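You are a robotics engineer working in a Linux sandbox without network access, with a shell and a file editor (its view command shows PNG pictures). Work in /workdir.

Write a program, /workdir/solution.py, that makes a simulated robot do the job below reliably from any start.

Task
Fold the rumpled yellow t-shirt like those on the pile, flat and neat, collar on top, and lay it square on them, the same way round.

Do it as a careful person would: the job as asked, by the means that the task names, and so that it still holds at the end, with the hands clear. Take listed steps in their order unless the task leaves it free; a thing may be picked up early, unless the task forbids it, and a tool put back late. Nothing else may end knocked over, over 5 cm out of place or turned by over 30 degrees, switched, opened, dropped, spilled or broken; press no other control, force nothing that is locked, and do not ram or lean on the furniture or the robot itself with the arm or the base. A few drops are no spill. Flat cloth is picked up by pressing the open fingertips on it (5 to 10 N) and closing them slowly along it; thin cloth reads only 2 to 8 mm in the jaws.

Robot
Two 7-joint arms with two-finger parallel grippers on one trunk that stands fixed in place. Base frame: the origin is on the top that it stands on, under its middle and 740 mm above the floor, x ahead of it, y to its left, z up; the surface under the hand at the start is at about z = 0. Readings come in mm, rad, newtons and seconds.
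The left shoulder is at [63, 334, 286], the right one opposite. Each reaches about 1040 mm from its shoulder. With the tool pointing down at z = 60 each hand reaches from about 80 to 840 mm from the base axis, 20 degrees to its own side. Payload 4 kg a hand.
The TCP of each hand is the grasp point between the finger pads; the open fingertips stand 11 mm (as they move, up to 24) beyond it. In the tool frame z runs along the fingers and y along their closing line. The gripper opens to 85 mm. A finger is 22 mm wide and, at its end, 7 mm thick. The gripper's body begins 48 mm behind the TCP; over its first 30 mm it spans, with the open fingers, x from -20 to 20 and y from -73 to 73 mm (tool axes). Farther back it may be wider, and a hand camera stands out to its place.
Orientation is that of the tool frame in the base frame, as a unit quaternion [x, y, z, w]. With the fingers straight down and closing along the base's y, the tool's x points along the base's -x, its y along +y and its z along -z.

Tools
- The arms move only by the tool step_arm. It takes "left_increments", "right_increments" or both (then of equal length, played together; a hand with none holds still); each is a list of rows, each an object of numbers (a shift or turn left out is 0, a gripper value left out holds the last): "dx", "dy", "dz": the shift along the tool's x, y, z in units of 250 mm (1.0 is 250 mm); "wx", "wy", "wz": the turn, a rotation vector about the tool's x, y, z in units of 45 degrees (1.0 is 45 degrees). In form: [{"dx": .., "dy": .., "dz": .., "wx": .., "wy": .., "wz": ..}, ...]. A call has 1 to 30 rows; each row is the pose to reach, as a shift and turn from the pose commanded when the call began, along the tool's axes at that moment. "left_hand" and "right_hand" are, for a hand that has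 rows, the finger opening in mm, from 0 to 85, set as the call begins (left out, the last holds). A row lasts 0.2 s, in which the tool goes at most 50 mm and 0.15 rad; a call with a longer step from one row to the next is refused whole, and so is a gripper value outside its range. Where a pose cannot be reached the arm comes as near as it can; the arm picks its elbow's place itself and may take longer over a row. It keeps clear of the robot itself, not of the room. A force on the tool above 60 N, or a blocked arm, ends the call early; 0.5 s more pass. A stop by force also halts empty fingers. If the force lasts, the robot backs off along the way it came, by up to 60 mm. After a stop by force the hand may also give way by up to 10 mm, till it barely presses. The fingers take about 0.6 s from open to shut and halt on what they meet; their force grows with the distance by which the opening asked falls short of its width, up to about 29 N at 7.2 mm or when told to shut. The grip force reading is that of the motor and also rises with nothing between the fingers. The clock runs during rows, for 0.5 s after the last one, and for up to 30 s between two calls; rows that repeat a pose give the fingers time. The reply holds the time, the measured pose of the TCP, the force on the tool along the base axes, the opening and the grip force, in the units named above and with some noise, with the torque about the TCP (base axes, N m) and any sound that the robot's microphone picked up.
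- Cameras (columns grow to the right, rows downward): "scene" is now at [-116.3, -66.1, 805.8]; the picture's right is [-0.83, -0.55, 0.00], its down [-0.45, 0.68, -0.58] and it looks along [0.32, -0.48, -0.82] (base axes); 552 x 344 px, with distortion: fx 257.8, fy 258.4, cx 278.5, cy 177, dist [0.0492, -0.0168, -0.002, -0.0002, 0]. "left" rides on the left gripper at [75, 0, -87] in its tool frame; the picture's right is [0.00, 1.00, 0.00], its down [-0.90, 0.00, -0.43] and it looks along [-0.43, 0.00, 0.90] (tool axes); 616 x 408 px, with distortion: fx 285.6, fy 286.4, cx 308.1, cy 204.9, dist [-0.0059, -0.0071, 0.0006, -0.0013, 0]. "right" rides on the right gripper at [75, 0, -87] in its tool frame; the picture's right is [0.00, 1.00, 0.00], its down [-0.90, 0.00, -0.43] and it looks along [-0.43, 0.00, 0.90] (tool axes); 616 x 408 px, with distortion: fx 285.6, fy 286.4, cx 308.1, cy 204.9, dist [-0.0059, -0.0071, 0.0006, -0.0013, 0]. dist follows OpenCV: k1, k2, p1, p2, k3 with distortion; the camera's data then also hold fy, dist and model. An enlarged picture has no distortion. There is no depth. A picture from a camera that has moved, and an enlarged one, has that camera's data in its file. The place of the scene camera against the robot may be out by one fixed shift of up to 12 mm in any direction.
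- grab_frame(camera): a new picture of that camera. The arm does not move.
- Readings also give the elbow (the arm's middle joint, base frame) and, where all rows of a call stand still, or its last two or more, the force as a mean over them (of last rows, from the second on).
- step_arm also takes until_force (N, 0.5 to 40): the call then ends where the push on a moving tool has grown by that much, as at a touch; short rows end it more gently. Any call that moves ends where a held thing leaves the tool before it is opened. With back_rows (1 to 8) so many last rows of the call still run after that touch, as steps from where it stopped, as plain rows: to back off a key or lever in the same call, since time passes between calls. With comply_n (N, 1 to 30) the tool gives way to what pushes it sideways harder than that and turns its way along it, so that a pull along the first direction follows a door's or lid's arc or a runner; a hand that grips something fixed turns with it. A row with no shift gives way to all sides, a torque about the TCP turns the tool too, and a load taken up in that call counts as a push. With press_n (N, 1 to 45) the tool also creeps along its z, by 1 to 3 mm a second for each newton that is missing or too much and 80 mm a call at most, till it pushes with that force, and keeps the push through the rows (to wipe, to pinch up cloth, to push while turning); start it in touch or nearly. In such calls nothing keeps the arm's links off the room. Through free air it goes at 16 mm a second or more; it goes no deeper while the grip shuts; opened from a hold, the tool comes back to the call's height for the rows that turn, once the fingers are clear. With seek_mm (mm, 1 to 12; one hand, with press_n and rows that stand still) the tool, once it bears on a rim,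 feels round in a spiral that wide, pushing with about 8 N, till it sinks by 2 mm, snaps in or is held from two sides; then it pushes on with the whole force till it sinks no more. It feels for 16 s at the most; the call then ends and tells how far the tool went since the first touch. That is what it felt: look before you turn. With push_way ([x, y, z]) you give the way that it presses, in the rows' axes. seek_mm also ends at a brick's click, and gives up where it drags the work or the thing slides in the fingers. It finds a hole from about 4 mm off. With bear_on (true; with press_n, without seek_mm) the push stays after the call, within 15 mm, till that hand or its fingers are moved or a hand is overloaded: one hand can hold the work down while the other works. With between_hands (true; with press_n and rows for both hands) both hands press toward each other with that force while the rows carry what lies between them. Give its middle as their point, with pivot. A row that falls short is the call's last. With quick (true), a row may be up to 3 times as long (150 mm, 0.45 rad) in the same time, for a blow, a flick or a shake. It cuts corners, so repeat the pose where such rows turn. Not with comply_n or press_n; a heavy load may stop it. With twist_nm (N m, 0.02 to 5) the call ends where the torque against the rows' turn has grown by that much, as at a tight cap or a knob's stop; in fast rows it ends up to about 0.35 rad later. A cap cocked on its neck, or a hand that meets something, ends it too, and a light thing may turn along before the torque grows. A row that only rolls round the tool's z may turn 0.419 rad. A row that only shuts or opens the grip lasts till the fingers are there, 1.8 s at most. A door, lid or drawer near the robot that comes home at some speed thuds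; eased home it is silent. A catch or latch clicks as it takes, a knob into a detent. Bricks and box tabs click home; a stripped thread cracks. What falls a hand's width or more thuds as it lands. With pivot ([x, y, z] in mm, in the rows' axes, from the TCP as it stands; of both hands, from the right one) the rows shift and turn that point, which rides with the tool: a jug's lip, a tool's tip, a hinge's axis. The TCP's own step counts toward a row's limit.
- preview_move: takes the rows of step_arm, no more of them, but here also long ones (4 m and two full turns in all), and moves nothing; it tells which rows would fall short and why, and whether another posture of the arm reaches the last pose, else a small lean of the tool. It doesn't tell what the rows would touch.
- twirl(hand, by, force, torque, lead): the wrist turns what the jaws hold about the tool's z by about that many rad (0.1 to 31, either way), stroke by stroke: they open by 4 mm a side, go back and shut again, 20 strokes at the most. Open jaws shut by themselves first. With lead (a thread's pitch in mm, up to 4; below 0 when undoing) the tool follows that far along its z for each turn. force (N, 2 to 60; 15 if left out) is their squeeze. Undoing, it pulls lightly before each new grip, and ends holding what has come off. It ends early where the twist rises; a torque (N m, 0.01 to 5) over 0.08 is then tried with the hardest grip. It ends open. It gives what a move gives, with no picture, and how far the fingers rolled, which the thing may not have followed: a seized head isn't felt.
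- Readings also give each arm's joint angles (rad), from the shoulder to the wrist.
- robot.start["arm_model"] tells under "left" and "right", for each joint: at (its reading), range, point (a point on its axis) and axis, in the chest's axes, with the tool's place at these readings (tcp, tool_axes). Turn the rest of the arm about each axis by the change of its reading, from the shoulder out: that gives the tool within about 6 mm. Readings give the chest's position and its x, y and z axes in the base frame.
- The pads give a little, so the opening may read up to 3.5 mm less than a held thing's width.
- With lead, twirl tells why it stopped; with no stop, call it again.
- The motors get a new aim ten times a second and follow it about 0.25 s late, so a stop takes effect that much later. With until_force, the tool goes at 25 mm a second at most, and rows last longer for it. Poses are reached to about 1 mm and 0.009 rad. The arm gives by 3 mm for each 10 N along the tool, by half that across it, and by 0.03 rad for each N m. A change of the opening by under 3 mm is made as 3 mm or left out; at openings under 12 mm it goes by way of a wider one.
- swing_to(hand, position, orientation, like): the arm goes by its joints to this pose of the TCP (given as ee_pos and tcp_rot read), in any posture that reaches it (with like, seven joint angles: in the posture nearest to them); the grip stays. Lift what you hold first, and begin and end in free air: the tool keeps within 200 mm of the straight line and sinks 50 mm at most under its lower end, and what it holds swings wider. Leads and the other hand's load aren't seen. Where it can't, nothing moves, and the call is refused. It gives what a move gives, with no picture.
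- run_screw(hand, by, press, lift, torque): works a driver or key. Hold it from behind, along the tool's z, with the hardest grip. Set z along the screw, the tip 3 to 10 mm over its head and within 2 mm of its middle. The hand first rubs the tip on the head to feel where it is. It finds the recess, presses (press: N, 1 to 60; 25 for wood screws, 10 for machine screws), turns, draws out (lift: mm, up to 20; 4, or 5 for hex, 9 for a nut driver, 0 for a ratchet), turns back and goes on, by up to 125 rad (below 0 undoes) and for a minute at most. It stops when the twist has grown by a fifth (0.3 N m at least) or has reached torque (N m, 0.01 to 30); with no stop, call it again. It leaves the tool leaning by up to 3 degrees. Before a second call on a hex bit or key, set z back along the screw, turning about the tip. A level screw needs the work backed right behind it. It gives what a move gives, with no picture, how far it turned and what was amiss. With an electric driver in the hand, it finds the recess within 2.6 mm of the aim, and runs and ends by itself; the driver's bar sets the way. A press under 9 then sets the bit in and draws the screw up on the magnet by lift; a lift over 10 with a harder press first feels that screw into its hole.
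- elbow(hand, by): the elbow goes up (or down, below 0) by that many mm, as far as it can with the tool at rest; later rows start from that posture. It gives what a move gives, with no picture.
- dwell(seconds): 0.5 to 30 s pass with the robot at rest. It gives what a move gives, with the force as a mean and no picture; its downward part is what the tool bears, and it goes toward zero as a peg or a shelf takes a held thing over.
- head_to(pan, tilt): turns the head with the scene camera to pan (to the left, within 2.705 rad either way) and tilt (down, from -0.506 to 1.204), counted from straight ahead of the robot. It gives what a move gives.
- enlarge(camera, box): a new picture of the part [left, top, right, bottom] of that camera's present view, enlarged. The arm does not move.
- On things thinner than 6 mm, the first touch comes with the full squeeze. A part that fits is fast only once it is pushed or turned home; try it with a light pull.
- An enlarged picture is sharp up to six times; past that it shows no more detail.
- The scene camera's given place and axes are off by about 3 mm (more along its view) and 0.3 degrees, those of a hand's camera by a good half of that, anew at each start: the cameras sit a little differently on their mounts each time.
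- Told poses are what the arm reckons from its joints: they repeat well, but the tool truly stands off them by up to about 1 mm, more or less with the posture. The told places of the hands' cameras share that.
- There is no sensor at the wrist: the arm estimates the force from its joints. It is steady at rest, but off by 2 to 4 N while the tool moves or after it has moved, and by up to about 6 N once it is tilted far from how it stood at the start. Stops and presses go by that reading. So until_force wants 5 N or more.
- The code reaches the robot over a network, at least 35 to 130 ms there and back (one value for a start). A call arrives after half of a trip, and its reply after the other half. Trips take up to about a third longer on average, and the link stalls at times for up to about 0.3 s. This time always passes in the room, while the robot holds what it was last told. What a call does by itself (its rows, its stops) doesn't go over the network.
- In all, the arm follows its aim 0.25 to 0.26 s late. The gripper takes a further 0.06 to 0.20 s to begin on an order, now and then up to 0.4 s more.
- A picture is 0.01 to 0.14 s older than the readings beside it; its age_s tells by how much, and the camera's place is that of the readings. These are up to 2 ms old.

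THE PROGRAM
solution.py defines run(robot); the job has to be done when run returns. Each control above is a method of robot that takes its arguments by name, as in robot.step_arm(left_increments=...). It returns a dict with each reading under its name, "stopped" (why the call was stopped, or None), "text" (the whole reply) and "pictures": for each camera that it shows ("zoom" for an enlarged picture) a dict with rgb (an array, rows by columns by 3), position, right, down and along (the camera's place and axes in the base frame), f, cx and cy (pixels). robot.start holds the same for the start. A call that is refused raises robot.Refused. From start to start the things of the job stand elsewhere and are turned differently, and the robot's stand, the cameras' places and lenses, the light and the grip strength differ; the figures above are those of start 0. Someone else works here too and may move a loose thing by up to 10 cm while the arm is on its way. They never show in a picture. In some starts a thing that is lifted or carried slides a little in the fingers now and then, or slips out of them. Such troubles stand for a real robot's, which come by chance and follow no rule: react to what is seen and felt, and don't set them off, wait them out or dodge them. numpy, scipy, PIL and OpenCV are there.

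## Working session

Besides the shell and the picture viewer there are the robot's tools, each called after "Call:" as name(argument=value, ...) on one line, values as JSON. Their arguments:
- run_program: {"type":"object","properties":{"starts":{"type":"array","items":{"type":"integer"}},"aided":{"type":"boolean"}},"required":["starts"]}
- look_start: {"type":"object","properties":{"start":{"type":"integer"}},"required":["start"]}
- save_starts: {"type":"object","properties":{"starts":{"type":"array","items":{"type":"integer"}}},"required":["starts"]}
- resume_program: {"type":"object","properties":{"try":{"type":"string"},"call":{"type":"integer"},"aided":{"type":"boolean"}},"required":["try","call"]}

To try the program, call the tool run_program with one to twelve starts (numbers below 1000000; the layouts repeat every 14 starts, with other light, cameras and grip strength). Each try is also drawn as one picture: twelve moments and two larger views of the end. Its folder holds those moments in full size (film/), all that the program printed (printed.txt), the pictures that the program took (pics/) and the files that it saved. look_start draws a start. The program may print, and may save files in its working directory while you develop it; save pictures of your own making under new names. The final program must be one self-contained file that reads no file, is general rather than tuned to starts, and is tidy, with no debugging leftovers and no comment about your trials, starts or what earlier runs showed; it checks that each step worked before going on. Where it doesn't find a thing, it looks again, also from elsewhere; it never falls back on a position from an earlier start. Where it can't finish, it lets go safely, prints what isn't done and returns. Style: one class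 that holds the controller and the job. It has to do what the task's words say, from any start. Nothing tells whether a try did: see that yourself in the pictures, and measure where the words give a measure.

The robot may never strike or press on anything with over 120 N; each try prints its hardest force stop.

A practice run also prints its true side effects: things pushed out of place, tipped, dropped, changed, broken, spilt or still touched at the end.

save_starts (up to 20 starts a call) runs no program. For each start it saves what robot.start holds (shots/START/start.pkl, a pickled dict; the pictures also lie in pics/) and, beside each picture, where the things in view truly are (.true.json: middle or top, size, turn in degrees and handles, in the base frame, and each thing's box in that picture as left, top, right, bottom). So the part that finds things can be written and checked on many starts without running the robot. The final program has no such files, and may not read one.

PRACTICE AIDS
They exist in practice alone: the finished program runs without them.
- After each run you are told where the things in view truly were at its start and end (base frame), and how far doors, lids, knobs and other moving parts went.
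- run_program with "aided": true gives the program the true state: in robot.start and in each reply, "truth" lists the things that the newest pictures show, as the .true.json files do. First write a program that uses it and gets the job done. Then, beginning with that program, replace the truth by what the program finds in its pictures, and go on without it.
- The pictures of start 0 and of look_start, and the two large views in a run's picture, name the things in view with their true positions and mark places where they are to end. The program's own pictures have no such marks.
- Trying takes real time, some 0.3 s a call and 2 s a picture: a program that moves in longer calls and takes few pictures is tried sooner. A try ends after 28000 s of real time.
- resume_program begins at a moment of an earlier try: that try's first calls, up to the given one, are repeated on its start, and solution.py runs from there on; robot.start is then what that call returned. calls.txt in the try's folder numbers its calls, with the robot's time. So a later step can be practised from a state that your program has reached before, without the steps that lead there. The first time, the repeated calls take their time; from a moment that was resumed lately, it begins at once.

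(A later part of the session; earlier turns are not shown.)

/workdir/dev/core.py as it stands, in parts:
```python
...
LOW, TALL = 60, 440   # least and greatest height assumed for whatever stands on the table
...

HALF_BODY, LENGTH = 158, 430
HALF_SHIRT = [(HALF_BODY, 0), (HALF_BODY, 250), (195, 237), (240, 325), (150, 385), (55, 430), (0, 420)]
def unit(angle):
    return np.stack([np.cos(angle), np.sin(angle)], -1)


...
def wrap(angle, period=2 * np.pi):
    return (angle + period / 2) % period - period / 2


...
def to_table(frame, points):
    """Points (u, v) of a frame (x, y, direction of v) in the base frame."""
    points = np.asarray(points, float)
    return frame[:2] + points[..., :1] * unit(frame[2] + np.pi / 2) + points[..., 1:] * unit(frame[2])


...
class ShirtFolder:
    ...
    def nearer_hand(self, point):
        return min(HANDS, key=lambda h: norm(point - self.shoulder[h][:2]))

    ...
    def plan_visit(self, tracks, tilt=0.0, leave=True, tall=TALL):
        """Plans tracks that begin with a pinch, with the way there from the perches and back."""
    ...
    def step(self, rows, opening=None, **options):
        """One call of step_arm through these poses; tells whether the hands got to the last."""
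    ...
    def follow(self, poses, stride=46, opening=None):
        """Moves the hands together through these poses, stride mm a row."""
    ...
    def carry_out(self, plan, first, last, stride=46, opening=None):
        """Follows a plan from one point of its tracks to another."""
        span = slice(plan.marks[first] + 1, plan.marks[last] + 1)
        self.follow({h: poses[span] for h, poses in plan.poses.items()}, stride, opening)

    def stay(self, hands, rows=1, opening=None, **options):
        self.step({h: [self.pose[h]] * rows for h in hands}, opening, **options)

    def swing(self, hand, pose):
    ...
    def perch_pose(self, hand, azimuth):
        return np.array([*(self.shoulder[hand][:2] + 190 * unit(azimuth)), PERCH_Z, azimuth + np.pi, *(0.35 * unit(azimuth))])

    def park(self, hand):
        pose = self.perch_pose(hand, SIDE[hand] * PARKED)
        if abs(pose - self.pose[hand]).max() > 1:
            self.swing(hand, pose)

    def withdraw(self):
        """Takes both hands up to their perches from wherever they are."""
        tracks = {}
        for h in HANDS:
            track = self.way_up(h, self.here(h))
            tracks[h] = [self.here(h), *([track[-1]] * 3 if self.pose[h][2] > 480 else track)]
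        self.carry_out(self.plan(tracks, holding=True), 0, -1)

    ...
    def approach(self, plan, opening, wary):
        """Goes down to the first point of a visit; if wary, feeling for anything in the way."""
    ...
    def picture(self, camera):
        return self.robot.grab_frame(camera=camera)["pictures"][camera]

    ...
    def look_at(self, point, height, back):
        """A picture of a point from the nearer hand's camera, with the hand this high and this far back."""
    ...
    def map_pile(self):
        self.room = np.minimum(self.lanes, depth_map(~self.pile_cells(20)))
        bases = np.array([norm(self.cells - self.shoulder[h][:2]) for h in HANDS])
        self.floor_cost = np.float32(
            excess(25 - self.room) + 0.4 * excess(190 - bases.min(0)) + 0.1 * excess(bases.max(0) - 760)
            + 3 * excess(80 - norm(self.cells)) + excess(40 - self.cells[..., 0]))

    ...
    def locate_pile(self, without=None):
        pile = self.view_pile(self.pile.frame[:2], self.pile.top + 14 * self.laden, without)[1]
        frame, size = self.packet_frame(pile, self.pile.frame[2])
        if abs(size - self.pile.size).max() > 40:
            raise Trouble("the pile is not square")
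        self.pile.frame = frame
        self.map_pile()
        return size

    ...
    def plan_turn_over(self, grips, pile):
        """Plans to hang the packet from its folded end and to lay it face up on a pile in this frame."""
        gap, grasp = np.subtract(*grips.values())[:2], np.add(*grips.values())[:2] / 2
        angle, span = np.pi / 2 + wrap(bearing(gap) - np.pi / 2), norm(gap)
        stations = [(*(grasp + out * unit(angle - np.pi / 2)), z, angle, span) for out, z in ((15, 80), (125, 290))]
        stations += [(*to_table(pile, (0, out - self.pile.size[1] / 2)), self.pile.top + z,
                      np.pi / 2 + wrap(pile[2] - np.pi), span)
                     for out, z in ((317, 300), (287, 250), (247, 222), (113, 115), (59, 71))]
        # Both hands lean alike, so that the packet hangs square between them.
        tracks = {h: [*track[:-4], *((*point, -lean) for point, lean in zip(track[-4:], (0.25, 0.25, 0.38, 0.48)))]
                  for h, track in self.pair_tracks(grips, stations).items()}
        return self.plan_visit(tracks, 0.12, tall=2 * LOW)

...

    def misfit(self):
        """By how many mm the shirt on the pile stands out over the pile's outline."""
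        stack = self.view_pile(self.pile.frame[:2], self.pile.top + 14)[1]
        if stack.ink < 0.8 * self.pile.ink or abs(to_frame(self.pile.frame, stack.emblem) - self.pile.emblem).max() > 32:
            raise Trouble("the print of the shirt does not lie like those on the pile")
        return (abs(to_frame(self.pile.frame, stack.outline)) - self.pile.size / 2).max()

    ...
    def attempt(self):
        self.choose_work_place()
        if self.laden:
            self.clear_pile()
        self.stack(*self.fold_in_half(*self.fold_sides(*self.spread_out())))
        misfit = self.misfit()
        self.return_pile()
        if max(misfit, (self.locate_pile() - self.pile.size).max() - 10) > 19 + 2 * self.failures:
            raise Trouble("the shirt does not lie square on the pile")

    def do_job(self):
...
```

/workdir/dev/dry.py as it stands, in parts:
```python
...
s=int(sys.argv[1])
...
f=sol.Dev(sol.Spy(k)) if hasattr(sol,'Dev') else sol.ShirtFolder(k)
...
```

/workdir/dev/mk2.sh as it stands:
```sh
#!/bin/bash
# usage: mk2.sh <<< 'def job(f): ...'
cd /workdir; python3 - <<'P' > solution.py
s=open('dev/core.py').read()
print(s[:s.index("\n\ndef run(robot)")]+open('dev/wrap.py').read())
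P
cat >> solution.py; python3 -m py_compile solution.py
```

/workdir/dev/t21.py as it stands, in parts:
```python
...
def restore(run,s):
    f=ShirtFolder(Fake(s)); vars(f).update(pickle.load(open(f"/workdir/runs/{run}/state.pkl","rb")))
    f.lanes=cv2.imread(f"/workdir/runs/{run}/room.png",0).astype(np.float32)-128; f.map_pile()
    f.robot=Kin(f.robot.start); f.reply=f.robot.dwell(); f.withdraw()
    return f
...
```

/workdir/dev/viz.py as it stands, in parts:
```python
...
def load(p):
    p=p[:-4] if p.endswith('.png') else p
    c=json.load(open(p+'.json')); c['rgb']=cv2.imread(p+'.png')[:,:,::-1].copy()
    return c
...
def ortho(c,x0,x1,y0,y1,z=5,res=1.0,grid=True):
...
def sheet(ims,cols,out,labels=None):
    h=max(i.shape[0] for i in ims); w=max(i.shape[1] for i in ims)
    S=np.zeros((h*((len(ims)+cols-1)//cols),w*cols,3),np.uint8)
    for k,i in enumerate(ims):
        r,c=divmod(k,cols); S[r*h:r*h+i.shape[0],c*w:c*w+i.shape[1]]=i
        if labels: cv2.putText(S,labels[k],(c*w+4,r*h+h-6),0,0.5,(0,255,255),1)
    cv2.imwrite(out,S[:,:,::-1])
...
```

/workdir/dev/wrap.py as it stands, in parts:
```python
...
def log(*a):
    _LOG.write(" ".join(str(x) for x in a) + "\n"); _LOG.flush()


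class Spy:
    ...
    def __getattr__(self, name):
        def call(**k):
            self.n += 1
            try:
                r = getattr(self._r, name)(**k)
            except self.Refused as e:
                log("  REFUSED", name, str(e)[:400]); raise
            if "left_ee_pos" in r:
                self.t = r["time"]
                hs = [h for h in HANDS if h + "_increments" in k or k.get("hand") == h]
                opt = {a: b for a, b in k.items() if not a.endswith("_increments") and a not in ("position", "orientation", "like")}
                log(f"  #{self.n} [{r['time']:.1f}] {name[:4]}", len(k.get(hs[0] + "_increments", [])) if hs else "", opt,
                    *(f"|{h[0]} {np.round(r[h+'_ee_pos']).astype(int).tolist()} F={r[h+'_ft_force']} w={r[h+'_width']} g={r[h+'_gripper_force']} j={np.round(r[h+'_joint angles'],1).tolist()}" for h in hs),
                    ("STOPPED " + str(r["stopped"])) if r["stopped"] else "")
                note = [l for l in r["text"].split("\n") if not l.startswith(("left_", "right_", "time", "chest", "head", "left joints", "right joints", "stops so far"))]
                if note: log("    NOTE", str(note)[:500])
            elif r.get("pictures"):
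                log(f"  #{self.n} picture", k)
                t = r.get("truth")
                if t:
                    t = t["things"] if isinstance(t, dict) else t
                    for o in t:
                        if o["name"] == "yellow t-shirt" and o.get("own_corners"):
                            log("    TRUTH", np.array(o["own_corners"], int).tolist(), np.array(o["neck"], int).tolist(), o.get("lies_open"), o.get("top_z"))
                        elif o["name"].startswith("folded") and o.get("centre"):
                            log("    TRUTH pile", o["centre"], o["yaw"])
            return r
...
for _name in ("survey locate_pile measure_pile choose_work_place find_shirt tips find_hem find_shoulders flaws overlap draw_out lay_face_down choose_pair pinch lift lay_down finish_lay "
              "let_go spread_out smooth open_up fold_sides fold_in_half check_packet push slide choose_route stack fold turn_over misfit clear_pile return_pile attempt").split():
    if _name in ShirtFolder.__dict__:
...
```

```bash
cd /workdir; export OMP_NUM_THREADS=1; cat > dev/job36.py <<'E'
def job(f):
    restore(f, "034_start39")
    f.pile.frame = np.array([421., -296, 1.61]); f.map_pile()
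    def views():
        f.look_at(f.pile.frame[:2], 400, 130)
        f.nearer_hand = lambda p: "left"
        pose = np.array([*(f.shoulder["left"][:2] + 400 * unit(-1.05)), 110, -1.05 + np.pi, *(1.15 * unit(-1.05))])
        f.park("right"); f.swing("left", f.perch_pose("left", -1.05))
        f.follow({"left": [pose]}, 46, 85); f.stay(["left"])
        f.robot.enlarge(camera="left", box=[178, 0, 438, 170])
        f.follow({"left": [f.perch_pose("left", -1.05)]}, 110)
        del f.nearer_hand
    views()
    f.park("left")
    first = True
    for v in (-85, -30, 30, 80):
        for u in (-45, 45):
            p = to_table(f.pile.frame, (u, v))
            top = np.array([*p, 125, f.pile.frame[2] + np.pi, 0, 0])
            if first:
                f.swing("right", f.perch_pose("right", 0.0)); top[3] = f.pose["right"][3] + wrap(top[3] - f.pose["right"][3]); yaw = top[3]
            top[3] = yaw; first = False
            f.follow({"right": [top]}, 46, 45)
            f.step({"right": [top - [0, 0, z, 0, 0, 0] for z in range(10, 61, 10)]}, until_force=10)
            f.follow({"right": [top]}, 30)
    f.withdraw()
    views()
E
dev/mk2.sh < dev/job36.py
```

```text
(no output)
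```

Call:
resume_program(try="034_start39", call=183, aided=true)

```text
start 39: the program ran to its end; ended at 497 s after 15 calls; force stops 0; side effects: print pile was pushed out of place; picture: runs/036_start39/film.png
truly, at the start (base frame, mm): yellow t-shirt middle [505.0, -504.0, 26.0], its own corners (two of the hem, then the upper outer ends) [[487.0, -498.0, 1.0], [521.0, -555.0, 1.0], [544.0, -590.0, 5.0], [438.0, -431.0, 1.0]], the middle of its top edge [507.0, -619.0, 1.0], 24% lying open; folded yellow t-shirt middle [782.0, -585.0, 31.0], turned 1.0 degrees; folded yellow t-shirt middle [789.0, -574.0, 10.0], turned -1.0 degrees
truly, at the end (base frame, mm): yellow t-shirt middle [422.0, -301.0, 58.0], its own corners (two of the hem, then the upper outer ends) [[385.0, -215.0, 50.0], [445.0, -221.0, 51.0], [399.0, -238.0, 69.0], [443.0, -276.0, 51.0]], the middle of its top edge [413.0, -186.0, 43.0], 26% lying open
<run_path>.Trouble: an arm was held up
```

```bash
cd /workdir; cut -c1-420 runs/036_start39/log.txt | tail -32
```

```text
  #5 [480.4] step 1 {} |r [299, -307, 400] F=[1.2, 0.9, -0.4] w=85.2 g=0.1 j=[0.1, -0.5, 0.0, 2.0, -0.0, 1.2, 0.0] 
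  #6 picture {'camera': 'right'}
    TRUTH [[385, -215, 50], [445, -221, 51], [399, -238, 69], [443, -276, 51]] [413, -186, 43] 0.26 88.0
    TRUTH pile [423.0, -294.0, 31.0] 2.0
    TRUTH pile [432.0, -289.0, 10.0] 1.0
  #7 [481.7] step 2 {'quick': True} |r [250, -312, 540] F=[0.5, -0.1, 0.2] w=85.2 g=0.1 j=[0.1, -0.5, 0.0, 1.5, -0.0, 1.8, 0.0] 
  #8 [484.3] swin 0 {'hand': 'right'} |r [217, -437, 540] F=[0.2, -0.7, 0.3] w=85.2 g=0.0 j=[-0.6, -0.5, 0.0, 1.5, -0.0, 1.8, 0.0] 
  #9 [489.2] swin 0 {'hand': 'left'} |l [155, 165, 540] F=[1.0, -0.2, 1.0] w=26.0 g=0.1 j=[1.0, -0.4, -0.0, 1.5, -0.0, 1.8, 0.0] 
  #10 [491.6] step 11 {'left_hand': 85.0} |l [213, 63, 298] F=[1.1, -0.8, 2.4] w=85.2 g=0.1 j=[1.0, -0.5, -0.0, 2.5, -0.1, 0.3, 0.1] 
    NOTE ['left hand out of reach, approached as far as the arm can: row 7 (row 7: joint 4 at its end (1 is at the shoulder); short by 36.0 mm and 0.052 rad)']
  #11 [492.6] dwel  {'seconds': 0.5} 
  #12 [494.4] step 5 {'left_hand': 85.0} |l [214, 62, 298] F=[0.6, -1.2, 2.0] w=85.2 g=0.0 j=[0.9, -0.5, -0.1, 2.5, -0.3, 0.3, 0.3] 
    NOTE ['left hand out of reach, approached as far as the arm can: row 1 (row 1: joint 4 at its end (1 is at the shoulder); short by 41.0 mm and 0.07 rad)']
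  #13 [495.4] dwel  {'seconds': 0.5} 
  #14 [496.2] step 5 {'left_hand': 85.0} |l [214, 62, 298] F=[0.5, -1.1, 2.0] w=85.2 g=0.0 j=[0.9, -0.5, -0.1, 2.5, -0.3, 0.3, 0.3] 
    NOTE ['left hand out of reach, approached as far as the arm can: row 1 (row 1: joint 4 at its end (1 is at the shoulder); short by 42.0 mm and 0.07 rad)']
  #15 [497.3] dwel  {'seconds': 0.5} 
Traceback (most recent call last):
  File "solution.py", line 1462, in run
    job(Dev(Spy(robot)))
    ~~~^^^^^^^^^^^^^^^^^
  File "solution.py", line 1481, in job
    views()
    ~~~~~^^
  File "solution.py", line 1477, in views
    f.follow({"left": [pose]}, 46, 85); f.stay(["left"])
    ~~~~~~~~^^^^^^^^^^^^^^^^^^^^^^^^^^
  File "solution.py", line 357, in follow
    raise Trouble("an arm was held up")
<run_path>.Trouble: an arm was held up

END 1044.0303003787994
```

```bash
cd /workdir; export OMP_NUM_THREADS=1; sed -i 's/400 \* unit(-1.05)), 110, -1.05 + np.pi, \*(1.15 \* unit/500 * unit(-1.05)), 100, -1.05 + np.pi, *(0.72 * unit/; s/box=\[178, 0, 438, 170\]/box=[138, 0, 478, 220]/' dev/job36.py; dev/mk2.sh < dev/job36.py
```

```text
(no output)
```

Call:
resume_program(try="034_start39", call=183, aided=true)

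```text
start 39: the program ran to its end; ended at 577 s after 52 calls; force stops 0; side effects: print pile was pushed out of place; picture: runs/037_start39/film.png
truly, at the start (base frame, mm): yellow t-shirt middle [505.0, -504.0, 26.0], its own corners (two of the hem, then the upper outer ends) [[487.0, -498.0, 1.0], [521.0, -555.0, 1.0], [544.0, -590.0, 5.0], [438.0, -431.0, 1.0]], the middle of its top edge [507.0, -619.0, 1.0], 24% lying open; folded yellow t-shirt middle [782.0, -585.0, 31.0], turned 1.0 degrees; folded yellow t-shirt middle [789.0, -574.0, 10.0], turned -1.0 degrees
truly, at the end (base frame, mm): yellow t-shirt middle [422.0, -302.0, 54.0], its own corners (two of the hem, then the upper outer ends) [[385.0, -216.0, 47.0], [445.0, -216.0, 48.0], [398.0, -240.0, 59.0], [441.0, -277.0, 52.0]], the middle of its top edge [413.0, -184.0, 43.0], 27% lying open
```

```bash
cd /workdir; grep -E "TRUTH \[|until_force|END" runs/037_start39/log.txt | cut -c1-130; ls runs/037_start39/pics; rm -f v/s.png; python3 - <<'E'
import sys; sys.path.insert(0,'/workdir/dev')
from viz import *
fs=[f for f in sorted(glob.glob('/workdir/runs/037_start39/pics/*.png')) if '/000_' not in f]
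fs=fs[-4:]
sheet([cv2.imread(f)[:,:,::-1] for f in fs],2,'/workdir/v/s.png',[os.path.basename(f) for f in fs])
E
```

```text
    TRUTH [[385, -215, 50], [445, -221, 51], [399, -238, 69], [443, -276, 51]] [413, -186, 43] 0.26 88.0
    TRUTH [[385, -215, 50], [445, -221, 51], [399, -238, 69], [443, -276, 51]] [413, -186, 43] 0.26 88.0
  #17 [511.0] step 6 {'until_force': 10} |r [470, -379, 71] F=[1.9, 0.2, 4.9] w=45.6 g=1.0 j=[0.0, 0.6, 0.2, 2.0, -0.2, 0.6, 1.9] 
  #20 [516.5] step 6 {'until_force': 10} |r [379, -384, 72] F=[-1.1, -0.5, 5.8] w=45.6 g=0.4 j=[-0.0, 0.5, 0.2, 2.2, -0.2, 0.5, 2.
  #23 [521.9] step 6 {'until_force': 10} |r [467, -324, 73] F=[0.3, -0.6, 3.5] w=45.6 g=0.1 j=[0.1, 0.6, 0.2, 2.0, -0.2, 0.6, 1.8]
  #26 [527.2] step 6 {'until_force': 10} |r [377, -327, 73] F=[-0.7, 0.4, 7.5] w=45.6 g=0.6 j=[0.1, 0.4, 0.2, 2.3, -0.2, 0.4, 1.8]
  #29 [532.5] step 6 {'until_force': 10} |r [466, -264, 75] F=[-1.0, 1.4, 4.2] w=45.6 g=0.4 j=[0.3, 0.6, 0.2, 1.9, -0.2, 0.6, 1.6]
  #32 [537.6] step 6 {'until_force': 10} |r [374, -268, 73] F=[0.9, 1.5, 7.0] w=45.6 g=0.3 j=[0.3, 0.4, 0.2, 2.2, -0.1, 0.4, 1.6] 
  #35 [543.1] step 6 {'until_force': 10} |r [463, -214, 69] F=[-0.1, 0.7, 5.9] w=45.2 g=0.3 j=[0.4, 0.6, 0.1, 1.9, -0.1, 0.6, 1.5]
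  #38 [548.4] step 6 {'until_force': 10} |r [373, -218, 70] F=[-0.7, -0.1, 5.0] w=45.2 g=0.7 j=[0.4, 0.5, 0.1, 2.2, -0.1, 0.5, 1.4
    TRUTH [[385, -216, 47], [445, -216, 48], [398, -240, 59], [441, -277, 52]] [413, -184, 43] 0.27 77.0
    TRUTH [[385, -216, 47], [445, -216, 48], [398, -240, 59], [441, -277, 52]] [413, -184, 43] 0.27 77.0
END 227.95595979690552
228_right.json
228_right.png
235_zoom.json
235_zoom.png
270_right.json
270_right.png
276_zoom.json
276_zoom.png
```

View /workdir/v/s.png

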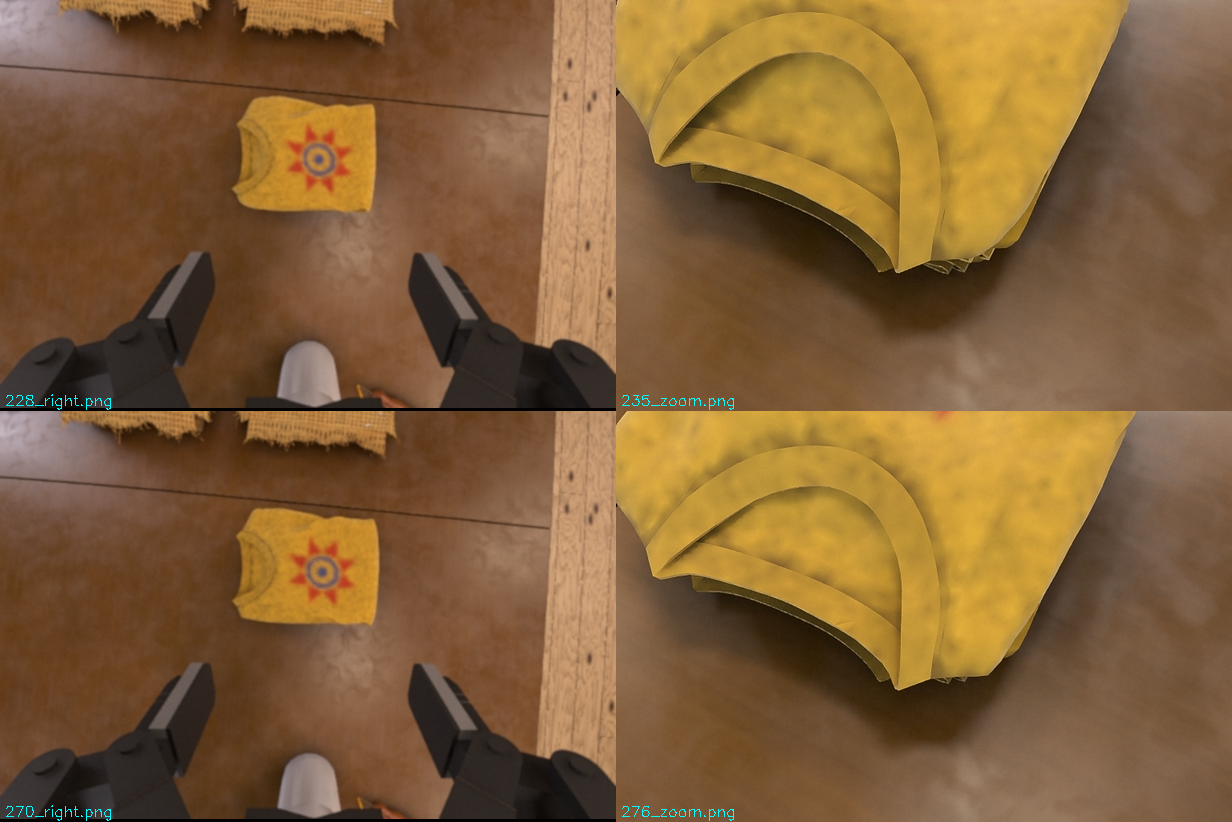

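```bash
cd /workdir; export OMP_NUM_THREADS=1; cat > dev/job36.py <<'E'
def job(f):
    restore(f, "034_start39")
    f.pile.frame = np.array([421., -296, 1.61]); f.map_pile()
    f.park("left")
    f.swing("right", f.perch_pose("right", 0.0))
    yaw = f.pose["right"][3] + wrap(f.pile.frame[2] + np.pi - f.pose["right"][3])
    for v in (-98, -65, -32, 0, 32, 65, 95, -80, -48, -16, 16, 48, 80):
        for u in (-50, 50):
            top = np.array([*to_table(f.pile.frame, (u, v)), 120, yaw, 0, 0])
            f.follow({"right": [top]}, 46, 45)
            f.step({"right": [top - [0, 0, z, 0, 0, 0] for z in range(10, 61, 10)]}, until_force=10)
            f.follow({"right": [top]}, 30)
        log("ROW", v); f.picture("right")
    f.withdraw()
    f.look_at(f.pile.frame[:2], 400, 130)
E
dev/mk2.sh < dev/job36.py
```

```text
(no output)
```

Call:
resume_program(try="034_start39", call=183, aided=true)

```text
start 39: the program ran to its end; ended at 641 s after 101 calls; force stops 0; side effects: print pile was pushed out of place; picture: runs/038_start39/film.png
truly, at the start (base frame, mm): yellow t-shirt middle [505.0, -504.0, 26.0], its own corners (two of the hem, then the upper outer ends) [[487.0, -498.0, 1.0], [521.0, -555.0, 1.0], [544.0, -590.0, 5.0], [438.0, -431.0, 1.0]], the middle of its top edge [507.0, -619.0, 1.0], 24% lying open; folded yellow t-shirt middle [782.0, -585.0, 31.0], turned 1.0 degrees; folded yellow t-shirt middle [789.0, -574.0, 10.0], turned -1.0 degrees
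truly, at the end (base frame, mm): yellow t-shirt middle [421.0, -302.0, 53.0], its own corners (two of the hem, then the upper outer ends) [[382.0, -213.0, 45.0], [440.0, -217.0, 47.0], [393.0, -240.0, 59.0], [439.0, -278.0, 52.0]], the middle of its top edge [408.0, -184.0, 43.0], 28% lying open
```

```bash
cd /workdir; grep -E "TRUTH \[|ROW|END" runs/038_start39/log.txt | cut -c1-130; grep until_force runs/038_start39/log.txt | sed -E 's/.*\|r (\[[^]]*\]) F=(\[[^]]*\]).*/\1\2/' | tr '\n' ' '; rm -f v/s.png; python3 - <<'E'
import sys; sys.path.insert(0,'/workdir/dev')
from viz import *
fs=['/workdir/runs/037_start39/pics/228_right.png','/workdir/runs/037_start39/pics/270_right.png',sorted(glob.glob('/workdir/runs/038_start39/pics/*.png'))[-1]]
sheet([ortho(load(f),270,570,-450,-150,z=60,res=0.6,grid=False) for f in fs],3,'/workdir/v/s.png',[os.path.basename(f) for f in fs])
E
```

```text
ROW -98
    TRUTH [[385, -215, 50], [445, -221, 52], [399, -238, 69], [443, -276, 51]] [413, -186, 43] 0.27 86.0
ROW -65
    TRUTH [[384, -216, 50], [444, -221, 52], [399, -239, 68], [443, -276, 51]] [414, -188, 43] 0.27 84.0
ROW -32
    TRUTH [[383, -216, 49], [444, -221, 51], [399, -241, 69], [443, -276, 51]] [414, -191, 43] 0.27 83.0
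ROW 0
    TRUTH [[383, -216, 49], [446, -218, 51], [399, -242, 67], [442, -276, 52]] [413, -191, 43] 0.27 79.0
ROW 32
    TRUTH [[384, -215, 48], [442, -216, 52], [397, -241, 61], [441, -277, 52]] [411, -188, 43] 0.27 76.0
ROW 65
    TRUTH [[383, -213, 47], [441, -216, 49], [395, -241, 58], [440, -277, 52]] [411, -183, 43] 0.27 76.0
ROW 95
    TRUTH [[382, -214, 46], [441, -217, 47], [395, -240, 59], [439, -277, 52]] [410, -184, 43] 0.28 76.0
ROW -80
    TRUTH [[382, -214, 46], [441, -217, 48], [395, -240, 59], [440, -277, 52]] [410, -184, 43] 0.28 76.0
ROW -48
    TRUTH [[382, -214, 46], [441, -217, 48], [395, -240, 59], [440, -277, 52]] [410, -185, 43] 0.28 75.0
ROW -16
    TRUTH [[382, -214, 45], [441, -216, 48], [395, -241, 60], [439, -277, 52]] [410, -187, 43] 0.27 75.0
ROW 16
    TRUTH [[382, -214, 45], [441, -216, 49], [394, -241, 60], [439, -278, 52]] [409, -188, 43] 0.27 74.0
ROW 48
    TRUTH [[382, -213, 46], [440, -217, 49], [393, -240, 59], [439, -278, 52]] [409, -186, 43] 0.28 73.0
ROW 80
    TRUTH [[382, -213, 45], [440, -217, 47], [393, -240, 59], [439, -278, 52]] [408, -184, 43] 0.28 74.0
    TRUTH [[382, -213, 45], [440, -217, 47], [393, -240, 59], [439, -278, 52]] [408, -184, 43] 0.28 74.0
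END 534.5953464508057
[475, -392, 71][0.5, -1.6, 4.5] [376, -396, 72][0.6, 0.1, 4.0] [473, -358, 71][0.7, 0.8, 3.2] [372, -363, 72][0.7, 1.4, 5.5] [474, -326, 73][-0.9, 0.2, 4.4] [372, -330, 72][2.4, 0.8, 6.1] [472, -294, 75][-0.8, -0.3, 5.2] [370, -298, 73][0.1, 1.0, 5.4] [470, -262, 75][-0.8, -0.2, 6.1] [370, -266, 73][0.0, 0.9, 4.6] [468, -229, 72][1.5, 1.1, 5.4] [368, -233, 72][0.3, 0.0, 5.9] [468, -199, 66][-0.5, -0.5, 3.9] [367, -203, 67][-0.3, -0.4, 6.0] [475, -373, 71][-1.5, -0.2, 4.0] [374, -378, 72][-0.9, 0.1, 4.7] [473, -342, 72][-0.6, 0.9, 5.2] [373, -346, 72][-0.5, 2.1, 4.6] [471, -310, 74][1.3, 0.9, 5.5] [371, -314, 73][0.5, 2.1, 5.7] [471, -278, 75][0.4, 1.1, 4.2] [371, -282, 73][-1.0, 0.8, 5.6] [469, -247, 74][0.4, 1.3, 3.9] [370, -250, 73][1.1, 1.5, 5.3] [467, -215, 70][-0.4, 0.8, 3.9] [369, -218, 70][-0.1, -0.5, 5.1] 
```

View /workdir/v/s.png

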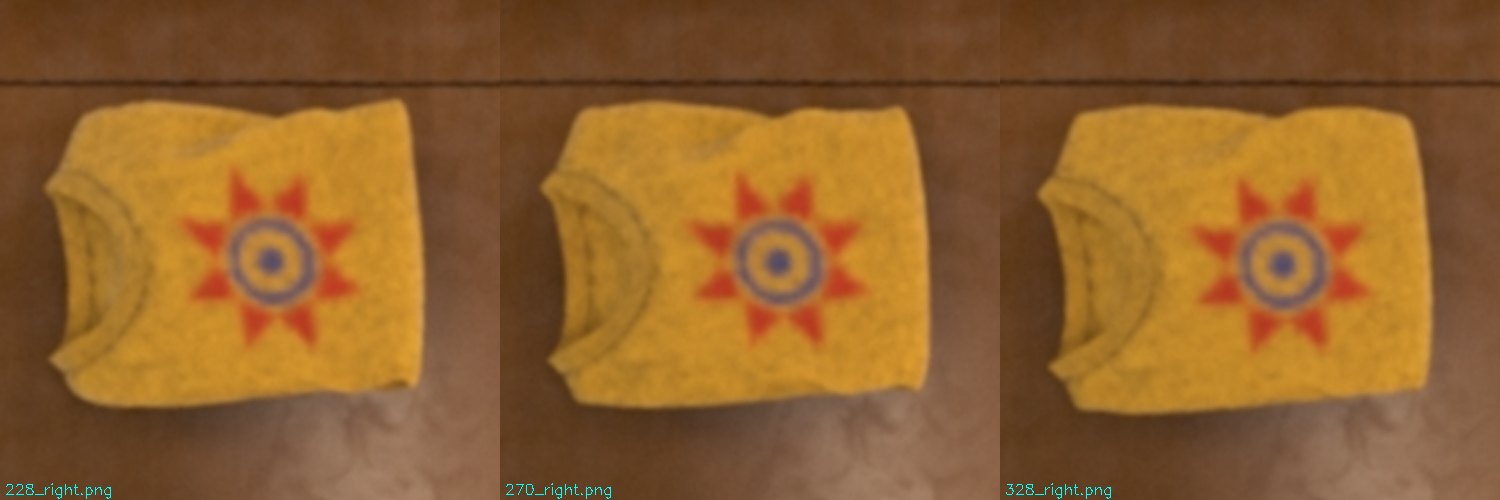

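```bash
cd /workdir; export OMP_NUM_THREADS=1; python3 - <<'E'
p='/workdir/dev/core.py'; s=open(p).read()
def rep(a,b):
    global s
    assert s.count(a)==1,(s.count(a),a); s=s.replace(a,b)
rep('''    def misfit(self):
''','''    def pat(self):
        """Presses the shirt on the pile flat with the open fingertips."""
        pile, hand = self.pile, self.nearer_hand(self.pile.frame[:2])
        spots = [(u, v) for v in (-0.41, -0.2, 0, 0.18, 0.35) for u in (-0.26, 0.26)]
        plan = self.plan_visit({hand: [(*to_table(pile.frame, pile.size * spot), pile.top + 90, pile.frame[2] + np.pi / 2, 0)
                                       for spot in spots]}, tall=2 * LOW)
        self.approach(plan, 45, False)
        for i in range(3, 3 + len(spots)):
            over = self.pose[hand]
            self.step({hand: [over - [0, 0, z, 0, 0, 0] for z in range(10, 71, 10)]}, until_force=10)
            self.follow({hand: [over]}, 30)
            self.carry_out(plan, i, i + 1)
        self.carry_out(plan, -3, -1, 110)

    def misfit(self):
''')
rep("self.pile.top + 14 * self.laden","self.pile.top + THICKNESS * self.laden")
rep("self.pile.top + 14)[1]","self.pile.top + THICKNESS)[1]")
rep("HALF_BODY, LENGTH = 158, 430","HALF_BODY, LENGTH, THICKNESS = 158, 430, 22")
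rep('''        misfit = self.misfit()
''','''        self.pat()
        misfit = self.misfit()
''')
rep("((317, 300), (287, 250), (247, 222), (113, 115), (59, 71))","((315, 300), (285, 250), (245, 222), (111, 115), (57, 71))")
open(p,'w').write(s)
p='/workdir/dev/wrap.py'; s=open(p).read()
rep('''o.get("lies_open"), o.get("top_z"))''','''o.get("lies_open"), o.get("top_z"))
                            log("    CORNERS", np.array(o["corners"], int).tolist(), o["centre"])''')
rep("turn_over misfit","turn_over pat misfit")
open(p,'w').write(s)
E
cat > dev/job37.py <<'E'
def job(f):
    global ATTEMPTS, LIFTS
    ATTEMPTS, LIFTS = 2, 16
    f.do_job()
E
dev/mk2.sh < dev/job37.py; for s in 0 2 4 11; do python3 dev/dry.py $s 1 2>&1 | tail -32 | cut -c1-120; done
```

```text
[0s 20r] > lay_face_down (((451.91, 153.23, 28, 0.43), (466.10, -110.77, 28, -0.47)), False, False, True)
[0s 21r] > choose_pair (({point=[124. 146.] fill=0.27}, {point=[ 314. -150.] fill=0.29}, {point=[ 476. -134.] fill=0.35}
[0s 22r] > lay_face_down (((281.54, 288.00, 28, 2.15), (36.09, 127.92, 28, 2.15)), True, False, False)
[0s 22r] > fold ({cost=38.57}, 26, the side)
[0s 23r] > fold ({cost=13.92}, 26, the side)
[0s 23r] > fold ({cost=22.76}, 38, the hem)
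[0s 36r] > push ([ 444.5  -497.16    1.62])
[0s 36r] > push ([ 434.78 -317.42    1.62])
[0s 36r] > turn_over ({area=41740 box=((323.91, -52.18), (186.71, 224.58), 32.62) middle=[323.91 -52.27] squareness=1.00
  TROUBLE in misfit the print of the shirt does not lie like those on the pile
  TROUBLE in attempt the print of the shirt does not lie like those on the pile
[0s 36r] > let_go ()
[0s 36r] > push ([ 444.5  -497.16    1.62])
[0s 36r] > push ([ 684.15 -484.21    1.62])
[0s 50r] > clear_pile ()
[0s 50r] > draw_out ((670.18, -429.38, 76, 1.65))
[0s 50r] > draw_out ((294.45, -361.50, 28, 2.62))
[0s 51r] > lay_face_down (((359.89, -225.75, 28, -0.72), (544.23, -17.52, 28, -0.72)), True, False, True)
[0s 51r] > lay_face_down (((100.49, -11.61, 28, 2.92), (264.23, 204.59, 28, 2.02)), False, False, False)
[0s 52r] > choose_pair (({point=[ 206. -152.] fill=0.25}, {point=[ 394. -116.] fill=0.27}, {point=[ 146. -100.] fill=0.3
[0s 53r] > lay_face_down (((254.47, 207.31, 28, 2.75), (134.15, -82.22, 28, 2.75)), True, False, False)
[0s 53r] > choose_pair (({point=[ 190. -118.] fill=0.31}, {point=[458. -36.] fill=0.31}, {point=[ 214. -198.] fill=0.36}
[0s 54r] > lay_face_down (((281.54, 288.00, 28, 2.15), (36.09, 127.92, 28, 2.15)), True, False, False)
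[0s 54r] > fold ({cost=38.57}, 26, the side)
[0s 54r] > fold ({cost=13.92}, 26, the side)
[0s 55r] > fold ({cost=22.76}, 38, the hem)
[0s 68r] > push ([ 434.18 -509.78    1.67])
[0s 68r] > push ([ 416.27 -330.68    1.67])
[0s 68r] > turn_over ({area=41740 box=((323.91, -52.18), (186.71, 224.58), 32.62) middle=[323.91 -52.27] squareness=1.00
[0s 68r] > push ([ 434.18 -509.78    1.67])
[0s 68r] > push ([ 672.99 -485.9     1.67])

Attempt 1 failed: the print of the shirt does not lie like those on the pile.
The shirt lies folded on the pile.
[0s 15r] > draw_out ((475.50, 306.45, 28, -2.09))
[0s 16r] > choose_pair (({point=[506. -36.] fill=0.28}, {point=[498.  82.] fill=0.30}, {point=[510. 268.] fill=0.32}, {p
[0s 17r] > lay_face_down (((594.13, 32.47, 28, -0.65), (355.06, -91.03, 28, -1.55)), False, False, False)
[0s 18r] > lay_face_down (((576.78, 33.16, 28, -0.73), (326.01, -63.00, 28, -1.63)), False, False, False)
[0s 19r] > choose_pair (({point=[410. 370.] fill=0.23}, {point=[ 402. -122.] fill=0.29}, {point=[168. 234.] fill=0.30}, 
[0s 20r] > lay_face_down (((137.73, 158.63, 28, 3.65), (280.01, -97.22, 28, 3.65)), True, False, False)
[0s 20r] > fold ({cost=6.97}, 26, the side)
[0s 20r] > fold ({cost=12.78}, 26, the side)
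[0s 21r] > fold ({cost=30.31}, 38, the hem)
[0s 30r] > push ([700.2  372.3   -3.09])
[0s 30r] > turn_over ({area=41680 box=((480.15, 176.45), (225.23, 185.77), 28.52) middle=[479.84 176.15] squareness=1.00
  TROUBLE in misfit the print of the shirt does not lie like those on the pile
  TROUBLE in attempt the print of the shirt does not lie like those on the pile
[0s 30r] > let_go ()
[0s 30r] > push ([684.01 671.87  -3.09])
[0s 44r] > clear_pile ()
[0s 44r] > draw_out ((629.97, 666.00, 76, -3.07))
[0s 45r] > draw_out ((475.50, 306.45, 28, -2.09))
[0s 46r] > choose_pair (({point=[410. 370.] fill=0.23}, {point=[ 402. -122.] fill=0.29}, {point=[168. 234.] fill=0.30}, 
[0s 46r] > lay_face_down (((221.19, 13.48, 28, 4.32), (487.21, -96.86, 28, 4.32)), True, False, False)
[0s 47r] > lay_face_down (((594.13, 32.47, 28, -0.65), (355.06, -91.03, 28, -1.55)), False, False, False)
[0s 48r] > lay_face_down (((555.70, 253.79, 28, 0.39), (534.35, -14.23, 28, -0.51)), False, False, False)
[0s 49r] > lay_face_down (((137.73, 158.63, 28, 3.65), (280.01, -97.22, 28, 3.65)), True, False, False)
[0s 49r] > fold ({cost=6.97}, 26, the side)
[0s 50r] > fold ({cost=12.78}, 26, the side)
[0s 50r] > fold ({cost=30.31}, 38, the hem)
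[0s 61r] > push ([715.51 328.37  -3.05])
[0s 61r] > turn_over ({area=41680 box=((480.15, 176.45), (225.23, 185.77), 28.52) middle=[479.84 176.15] squareness=1.00
[0s 61r] > push ([684.73 666.98  -3.05])

[0s 22r] > fold ({cost=181.91}, 26, the side)
[0s 23r] > fold ({cost=55.49}, 26, the side)
[0s 23r] > fold ({cost=27.83}, 38, the hem)
[0s 29r] > push ([ 369.43 -496.72    1.63])
[0s 30r] > push ([ 360.07 -347.02    1.63])
[0s 30r] > turn_over ({area=41880 box=((270.48, -80.21), (186.44, 225.81), 21.80) middle=[271.01 -80.32] squareness=0.99
  TROUBLE in misfit the print of the shirt does not lie like those on the pile
  TROUBLE in attempt the print of the shirt does not lie like those on the pile
[0s 30r] > let_go ()
[0s 30r] > push ([ 369.43 -496.72    1.63])
[0s 30r] > push ([ 589.   -483.      1.63])
[0s 46r] > clear_pile ()
[0s 46r] > draw_out ((585.56, -425.43, 76, 1.66))
[0s 47r] > draw_out ((249.56, -354.90, 28, 2.53))
[0s 47r] > lay_face_down (((37.45, -36.06, 28, 3.98), (240.65, -220.61, 28, 3.98)), True, False, True)
[0s 49r] > choose_pair (({point=[434. 160.] fill=0.31}, {point=[ 114. -168.] fill=0.32}), None)
[0s 49r] > lay_face_down (((38.24, -26.49, 28, 3.94), (248.07, -229.58, 28, 3.94)), True, False, False)
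[0s 49r] > lay_face_down (((260.27, 225.55, 28, 1.33), (464.53, 47.88, 28, 0.43)), False, False, False)
[0s 49r] > lay_face_down (((37.44, -22.65, 28, 3.93), (247.23, -230.57, 28, 3.93)), True, False, False)
[0s 49r] > choose_pair (({point=[ 248. -244.] fill=0.27}, {point=[492. -52.] fill=0.31}, {point=[ 24. -22.] fill=0.34}, 
[0s 50r] > draw_out ((246.34, -225.07, 28, -1.48))
[0s 50r] > choose_pair (({point=[  64. -124.] fill=0.25}, {point=[364. 204.] fill=0.30}, {point=[ 82. -76.] fill=0.31}, 
[0s 51r] > lay_face_down (((292.07, 261.26, 28, 1.95), (22.23, 152.97, 28, 1.95)), True, False, False)
[0s 52r] > fold ({cost=181.91}, 26, the side)
[0s 52r] > fold ({cost=55.49}, 26, the side)
[0s 52r] > fold ({cost=27.83}, 38, the hem)
[0s 58r] > push ([ 364.28 -500.4     1.68])
[0s 58r] > push ([ 348.15 -351.27    1.68])
[0s 58r] > turn_over ({area=41880 box=((270.48, -80.21), (186.44, 225.81), 21.80) middle=[271.01 -80.32] squareness=0.99
[0s 58r] > push ([ 364.28 -500.4     1.68])
[0s 58r] > push ([ 583.   -476.76    1.68])

[0s 14r] > lay_face_down (((404.62, 203.30, 28, 1.02), (551.20, -22.30, 28, 0.12)), False, False, False)
[0s 15r] > choose_pair (({point=[146. -34.] fill=0.28}, {point=[404. 126.] fill=0.29}, {point=[462. 156.] fill=0.30}, {p
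[0s 16r] > lay_face_down (((134.78, 27.79, 28, 3.66), (266.84, -202.85, 28, 3.66)), True, False, True)
[0s 17r] > lay_face_down (((388.07, 245.26, 28, 1.95), (118.23, 136.97, 28, 1.95)), True, False, False)
[0s 17r] > fold ({cost=13.25}, 26, the side)
[0s 17r] > fold ({cost=10.26}, 26, the side)
[0s 17r] > fold ({cost=17.89}, 38, the hem)
[0s 38r] > push ([ 407.09 -594.26    1.59])
[0s 38r] > push ([ 401.87 -354.32    1.59])
[0s 38r] > turn_over ({area=41880 box=((366.48, -96.21), (186.44, 225.81), 21.80) middle=[367.01 -96.32] squareness=0.99
  TROUBLE in misfit the print of the shirt does not lie like those on the pile
  TROUBLE in attempt the print of the shirt does not lie like those on the pile
[0s 38r] > let_go ()
[0s 38r] > push ([ 407.09 -594.26    1.59])
[0s 38r] > push ([ 787.   -586.      1.59])
[0s 48r] > clear_pile ()
[0s 48r] > draw_out ((788.01, -531.29, 76, 1.61))
[0s 49r] > draw_out ((404.35, -404.92, 28, 2.88))
[0s 50r] > lay_face_down (((296.60, -202.80, 28, -2.05), (142.60, 19.20, 28, -2.95)), False, False, False)
[0s 51r] > lay_face_down (((580.27, -33.89, 28, 0.68), (419.69, 164.56, 28, 0.68)), True, True, True)
[0s 52r] > lay_face_down (((465.48, 202.18, 28, 0.91), (519.03, -72.86, 28, 0.01)), False, False, True)
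[0s 53r] > choose_pair (({point=[480. 164.] fill=0.30}, {point=[ 336. -210.] fill=0.31}, {point=[156. -94.] fill=0.31}, 
[0s 53r] > lay_face_down (((388.07, 245.26, 28, 1.95), (118.23, 136.97, 28, 1.95)), True, False, False)
[0s 54r] > fold ({cost=13.25}, 26, the side)
[0s 54r] > fold ({cost=10.26}, 26, the side)
[0s 54r] > fold ({cost=17.89}, 38, the hem)
[0s 75r] > push ([ 534.18 -602.43    1.63])
[0s 75r] > push ([ 519.2  -332.85    1.63])
[0s 75r] > turn_over ({area=41880 box=((366.48, -96.21), (186.44, 225.81), 21.80) middle=[367.01 -96.32] squareness=0.99
[0s 75r] > push ([ 534.18 -602.43    1.63])
[0s 76r] > push ([ 793.78 -588.01    1.63])
```

```bash
cd /workdir; ls; ls dev; wc -l dev/core.py solution.py; cat dev/job37.py; cat dev/mk2.sh
```

```text
__pycache__
dev
pics
runs
shots
solution.py
start0
v
__pycache__
base.py
core.py
core_v1.py
core_v2.py
core_v3.py
core_v4.py
core_v5.py
core_v6.py
core_v7.py
dry.py
endv.py
job25.py
job29.py
job30.py
job31.py
job32.py
job33.py
job35.py
job36.py
job37.py
last.sh
layv.py
mk.sh
mk2.sh
moves.sh
near.py
off.py
prof.py
shots.py
smoke.py
stackv.py
t1.py
t10.py
t11.py
t12.py
t13.py
t14.py
t15.py
t16.py
t17.py
t18.py
t19.py
t2.py
t20.py
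t21.py
t22.py
t23.py
t24.py
t25.py
t26.py
t27.py
t28.py
t29.py
t3.py
t30.py
t31.py
t4.py
t5.py
t6.py
t7.py
t8.py
t9.py
viz.py
wrap.py
  1364 dev/core.py
  1488 solution.py
  2852 total
def job(f):
    global ATTEMPTS, LIFTS
    ATTEMPTS, LIFTS = 2, 16
    f.do_job()
#!/bin/bash
# usage: mk2.sh <<< 'def job(f): ...'
cd /workdir; python3 - <<'P' > solution.py
s=open('dev/core.py').read()
print(s[:s.index("\n\ndef run(robot)")]+open('dev/wrap.py').read())
P
cat >> solution.py; python3 -m py_compile solution.py
```

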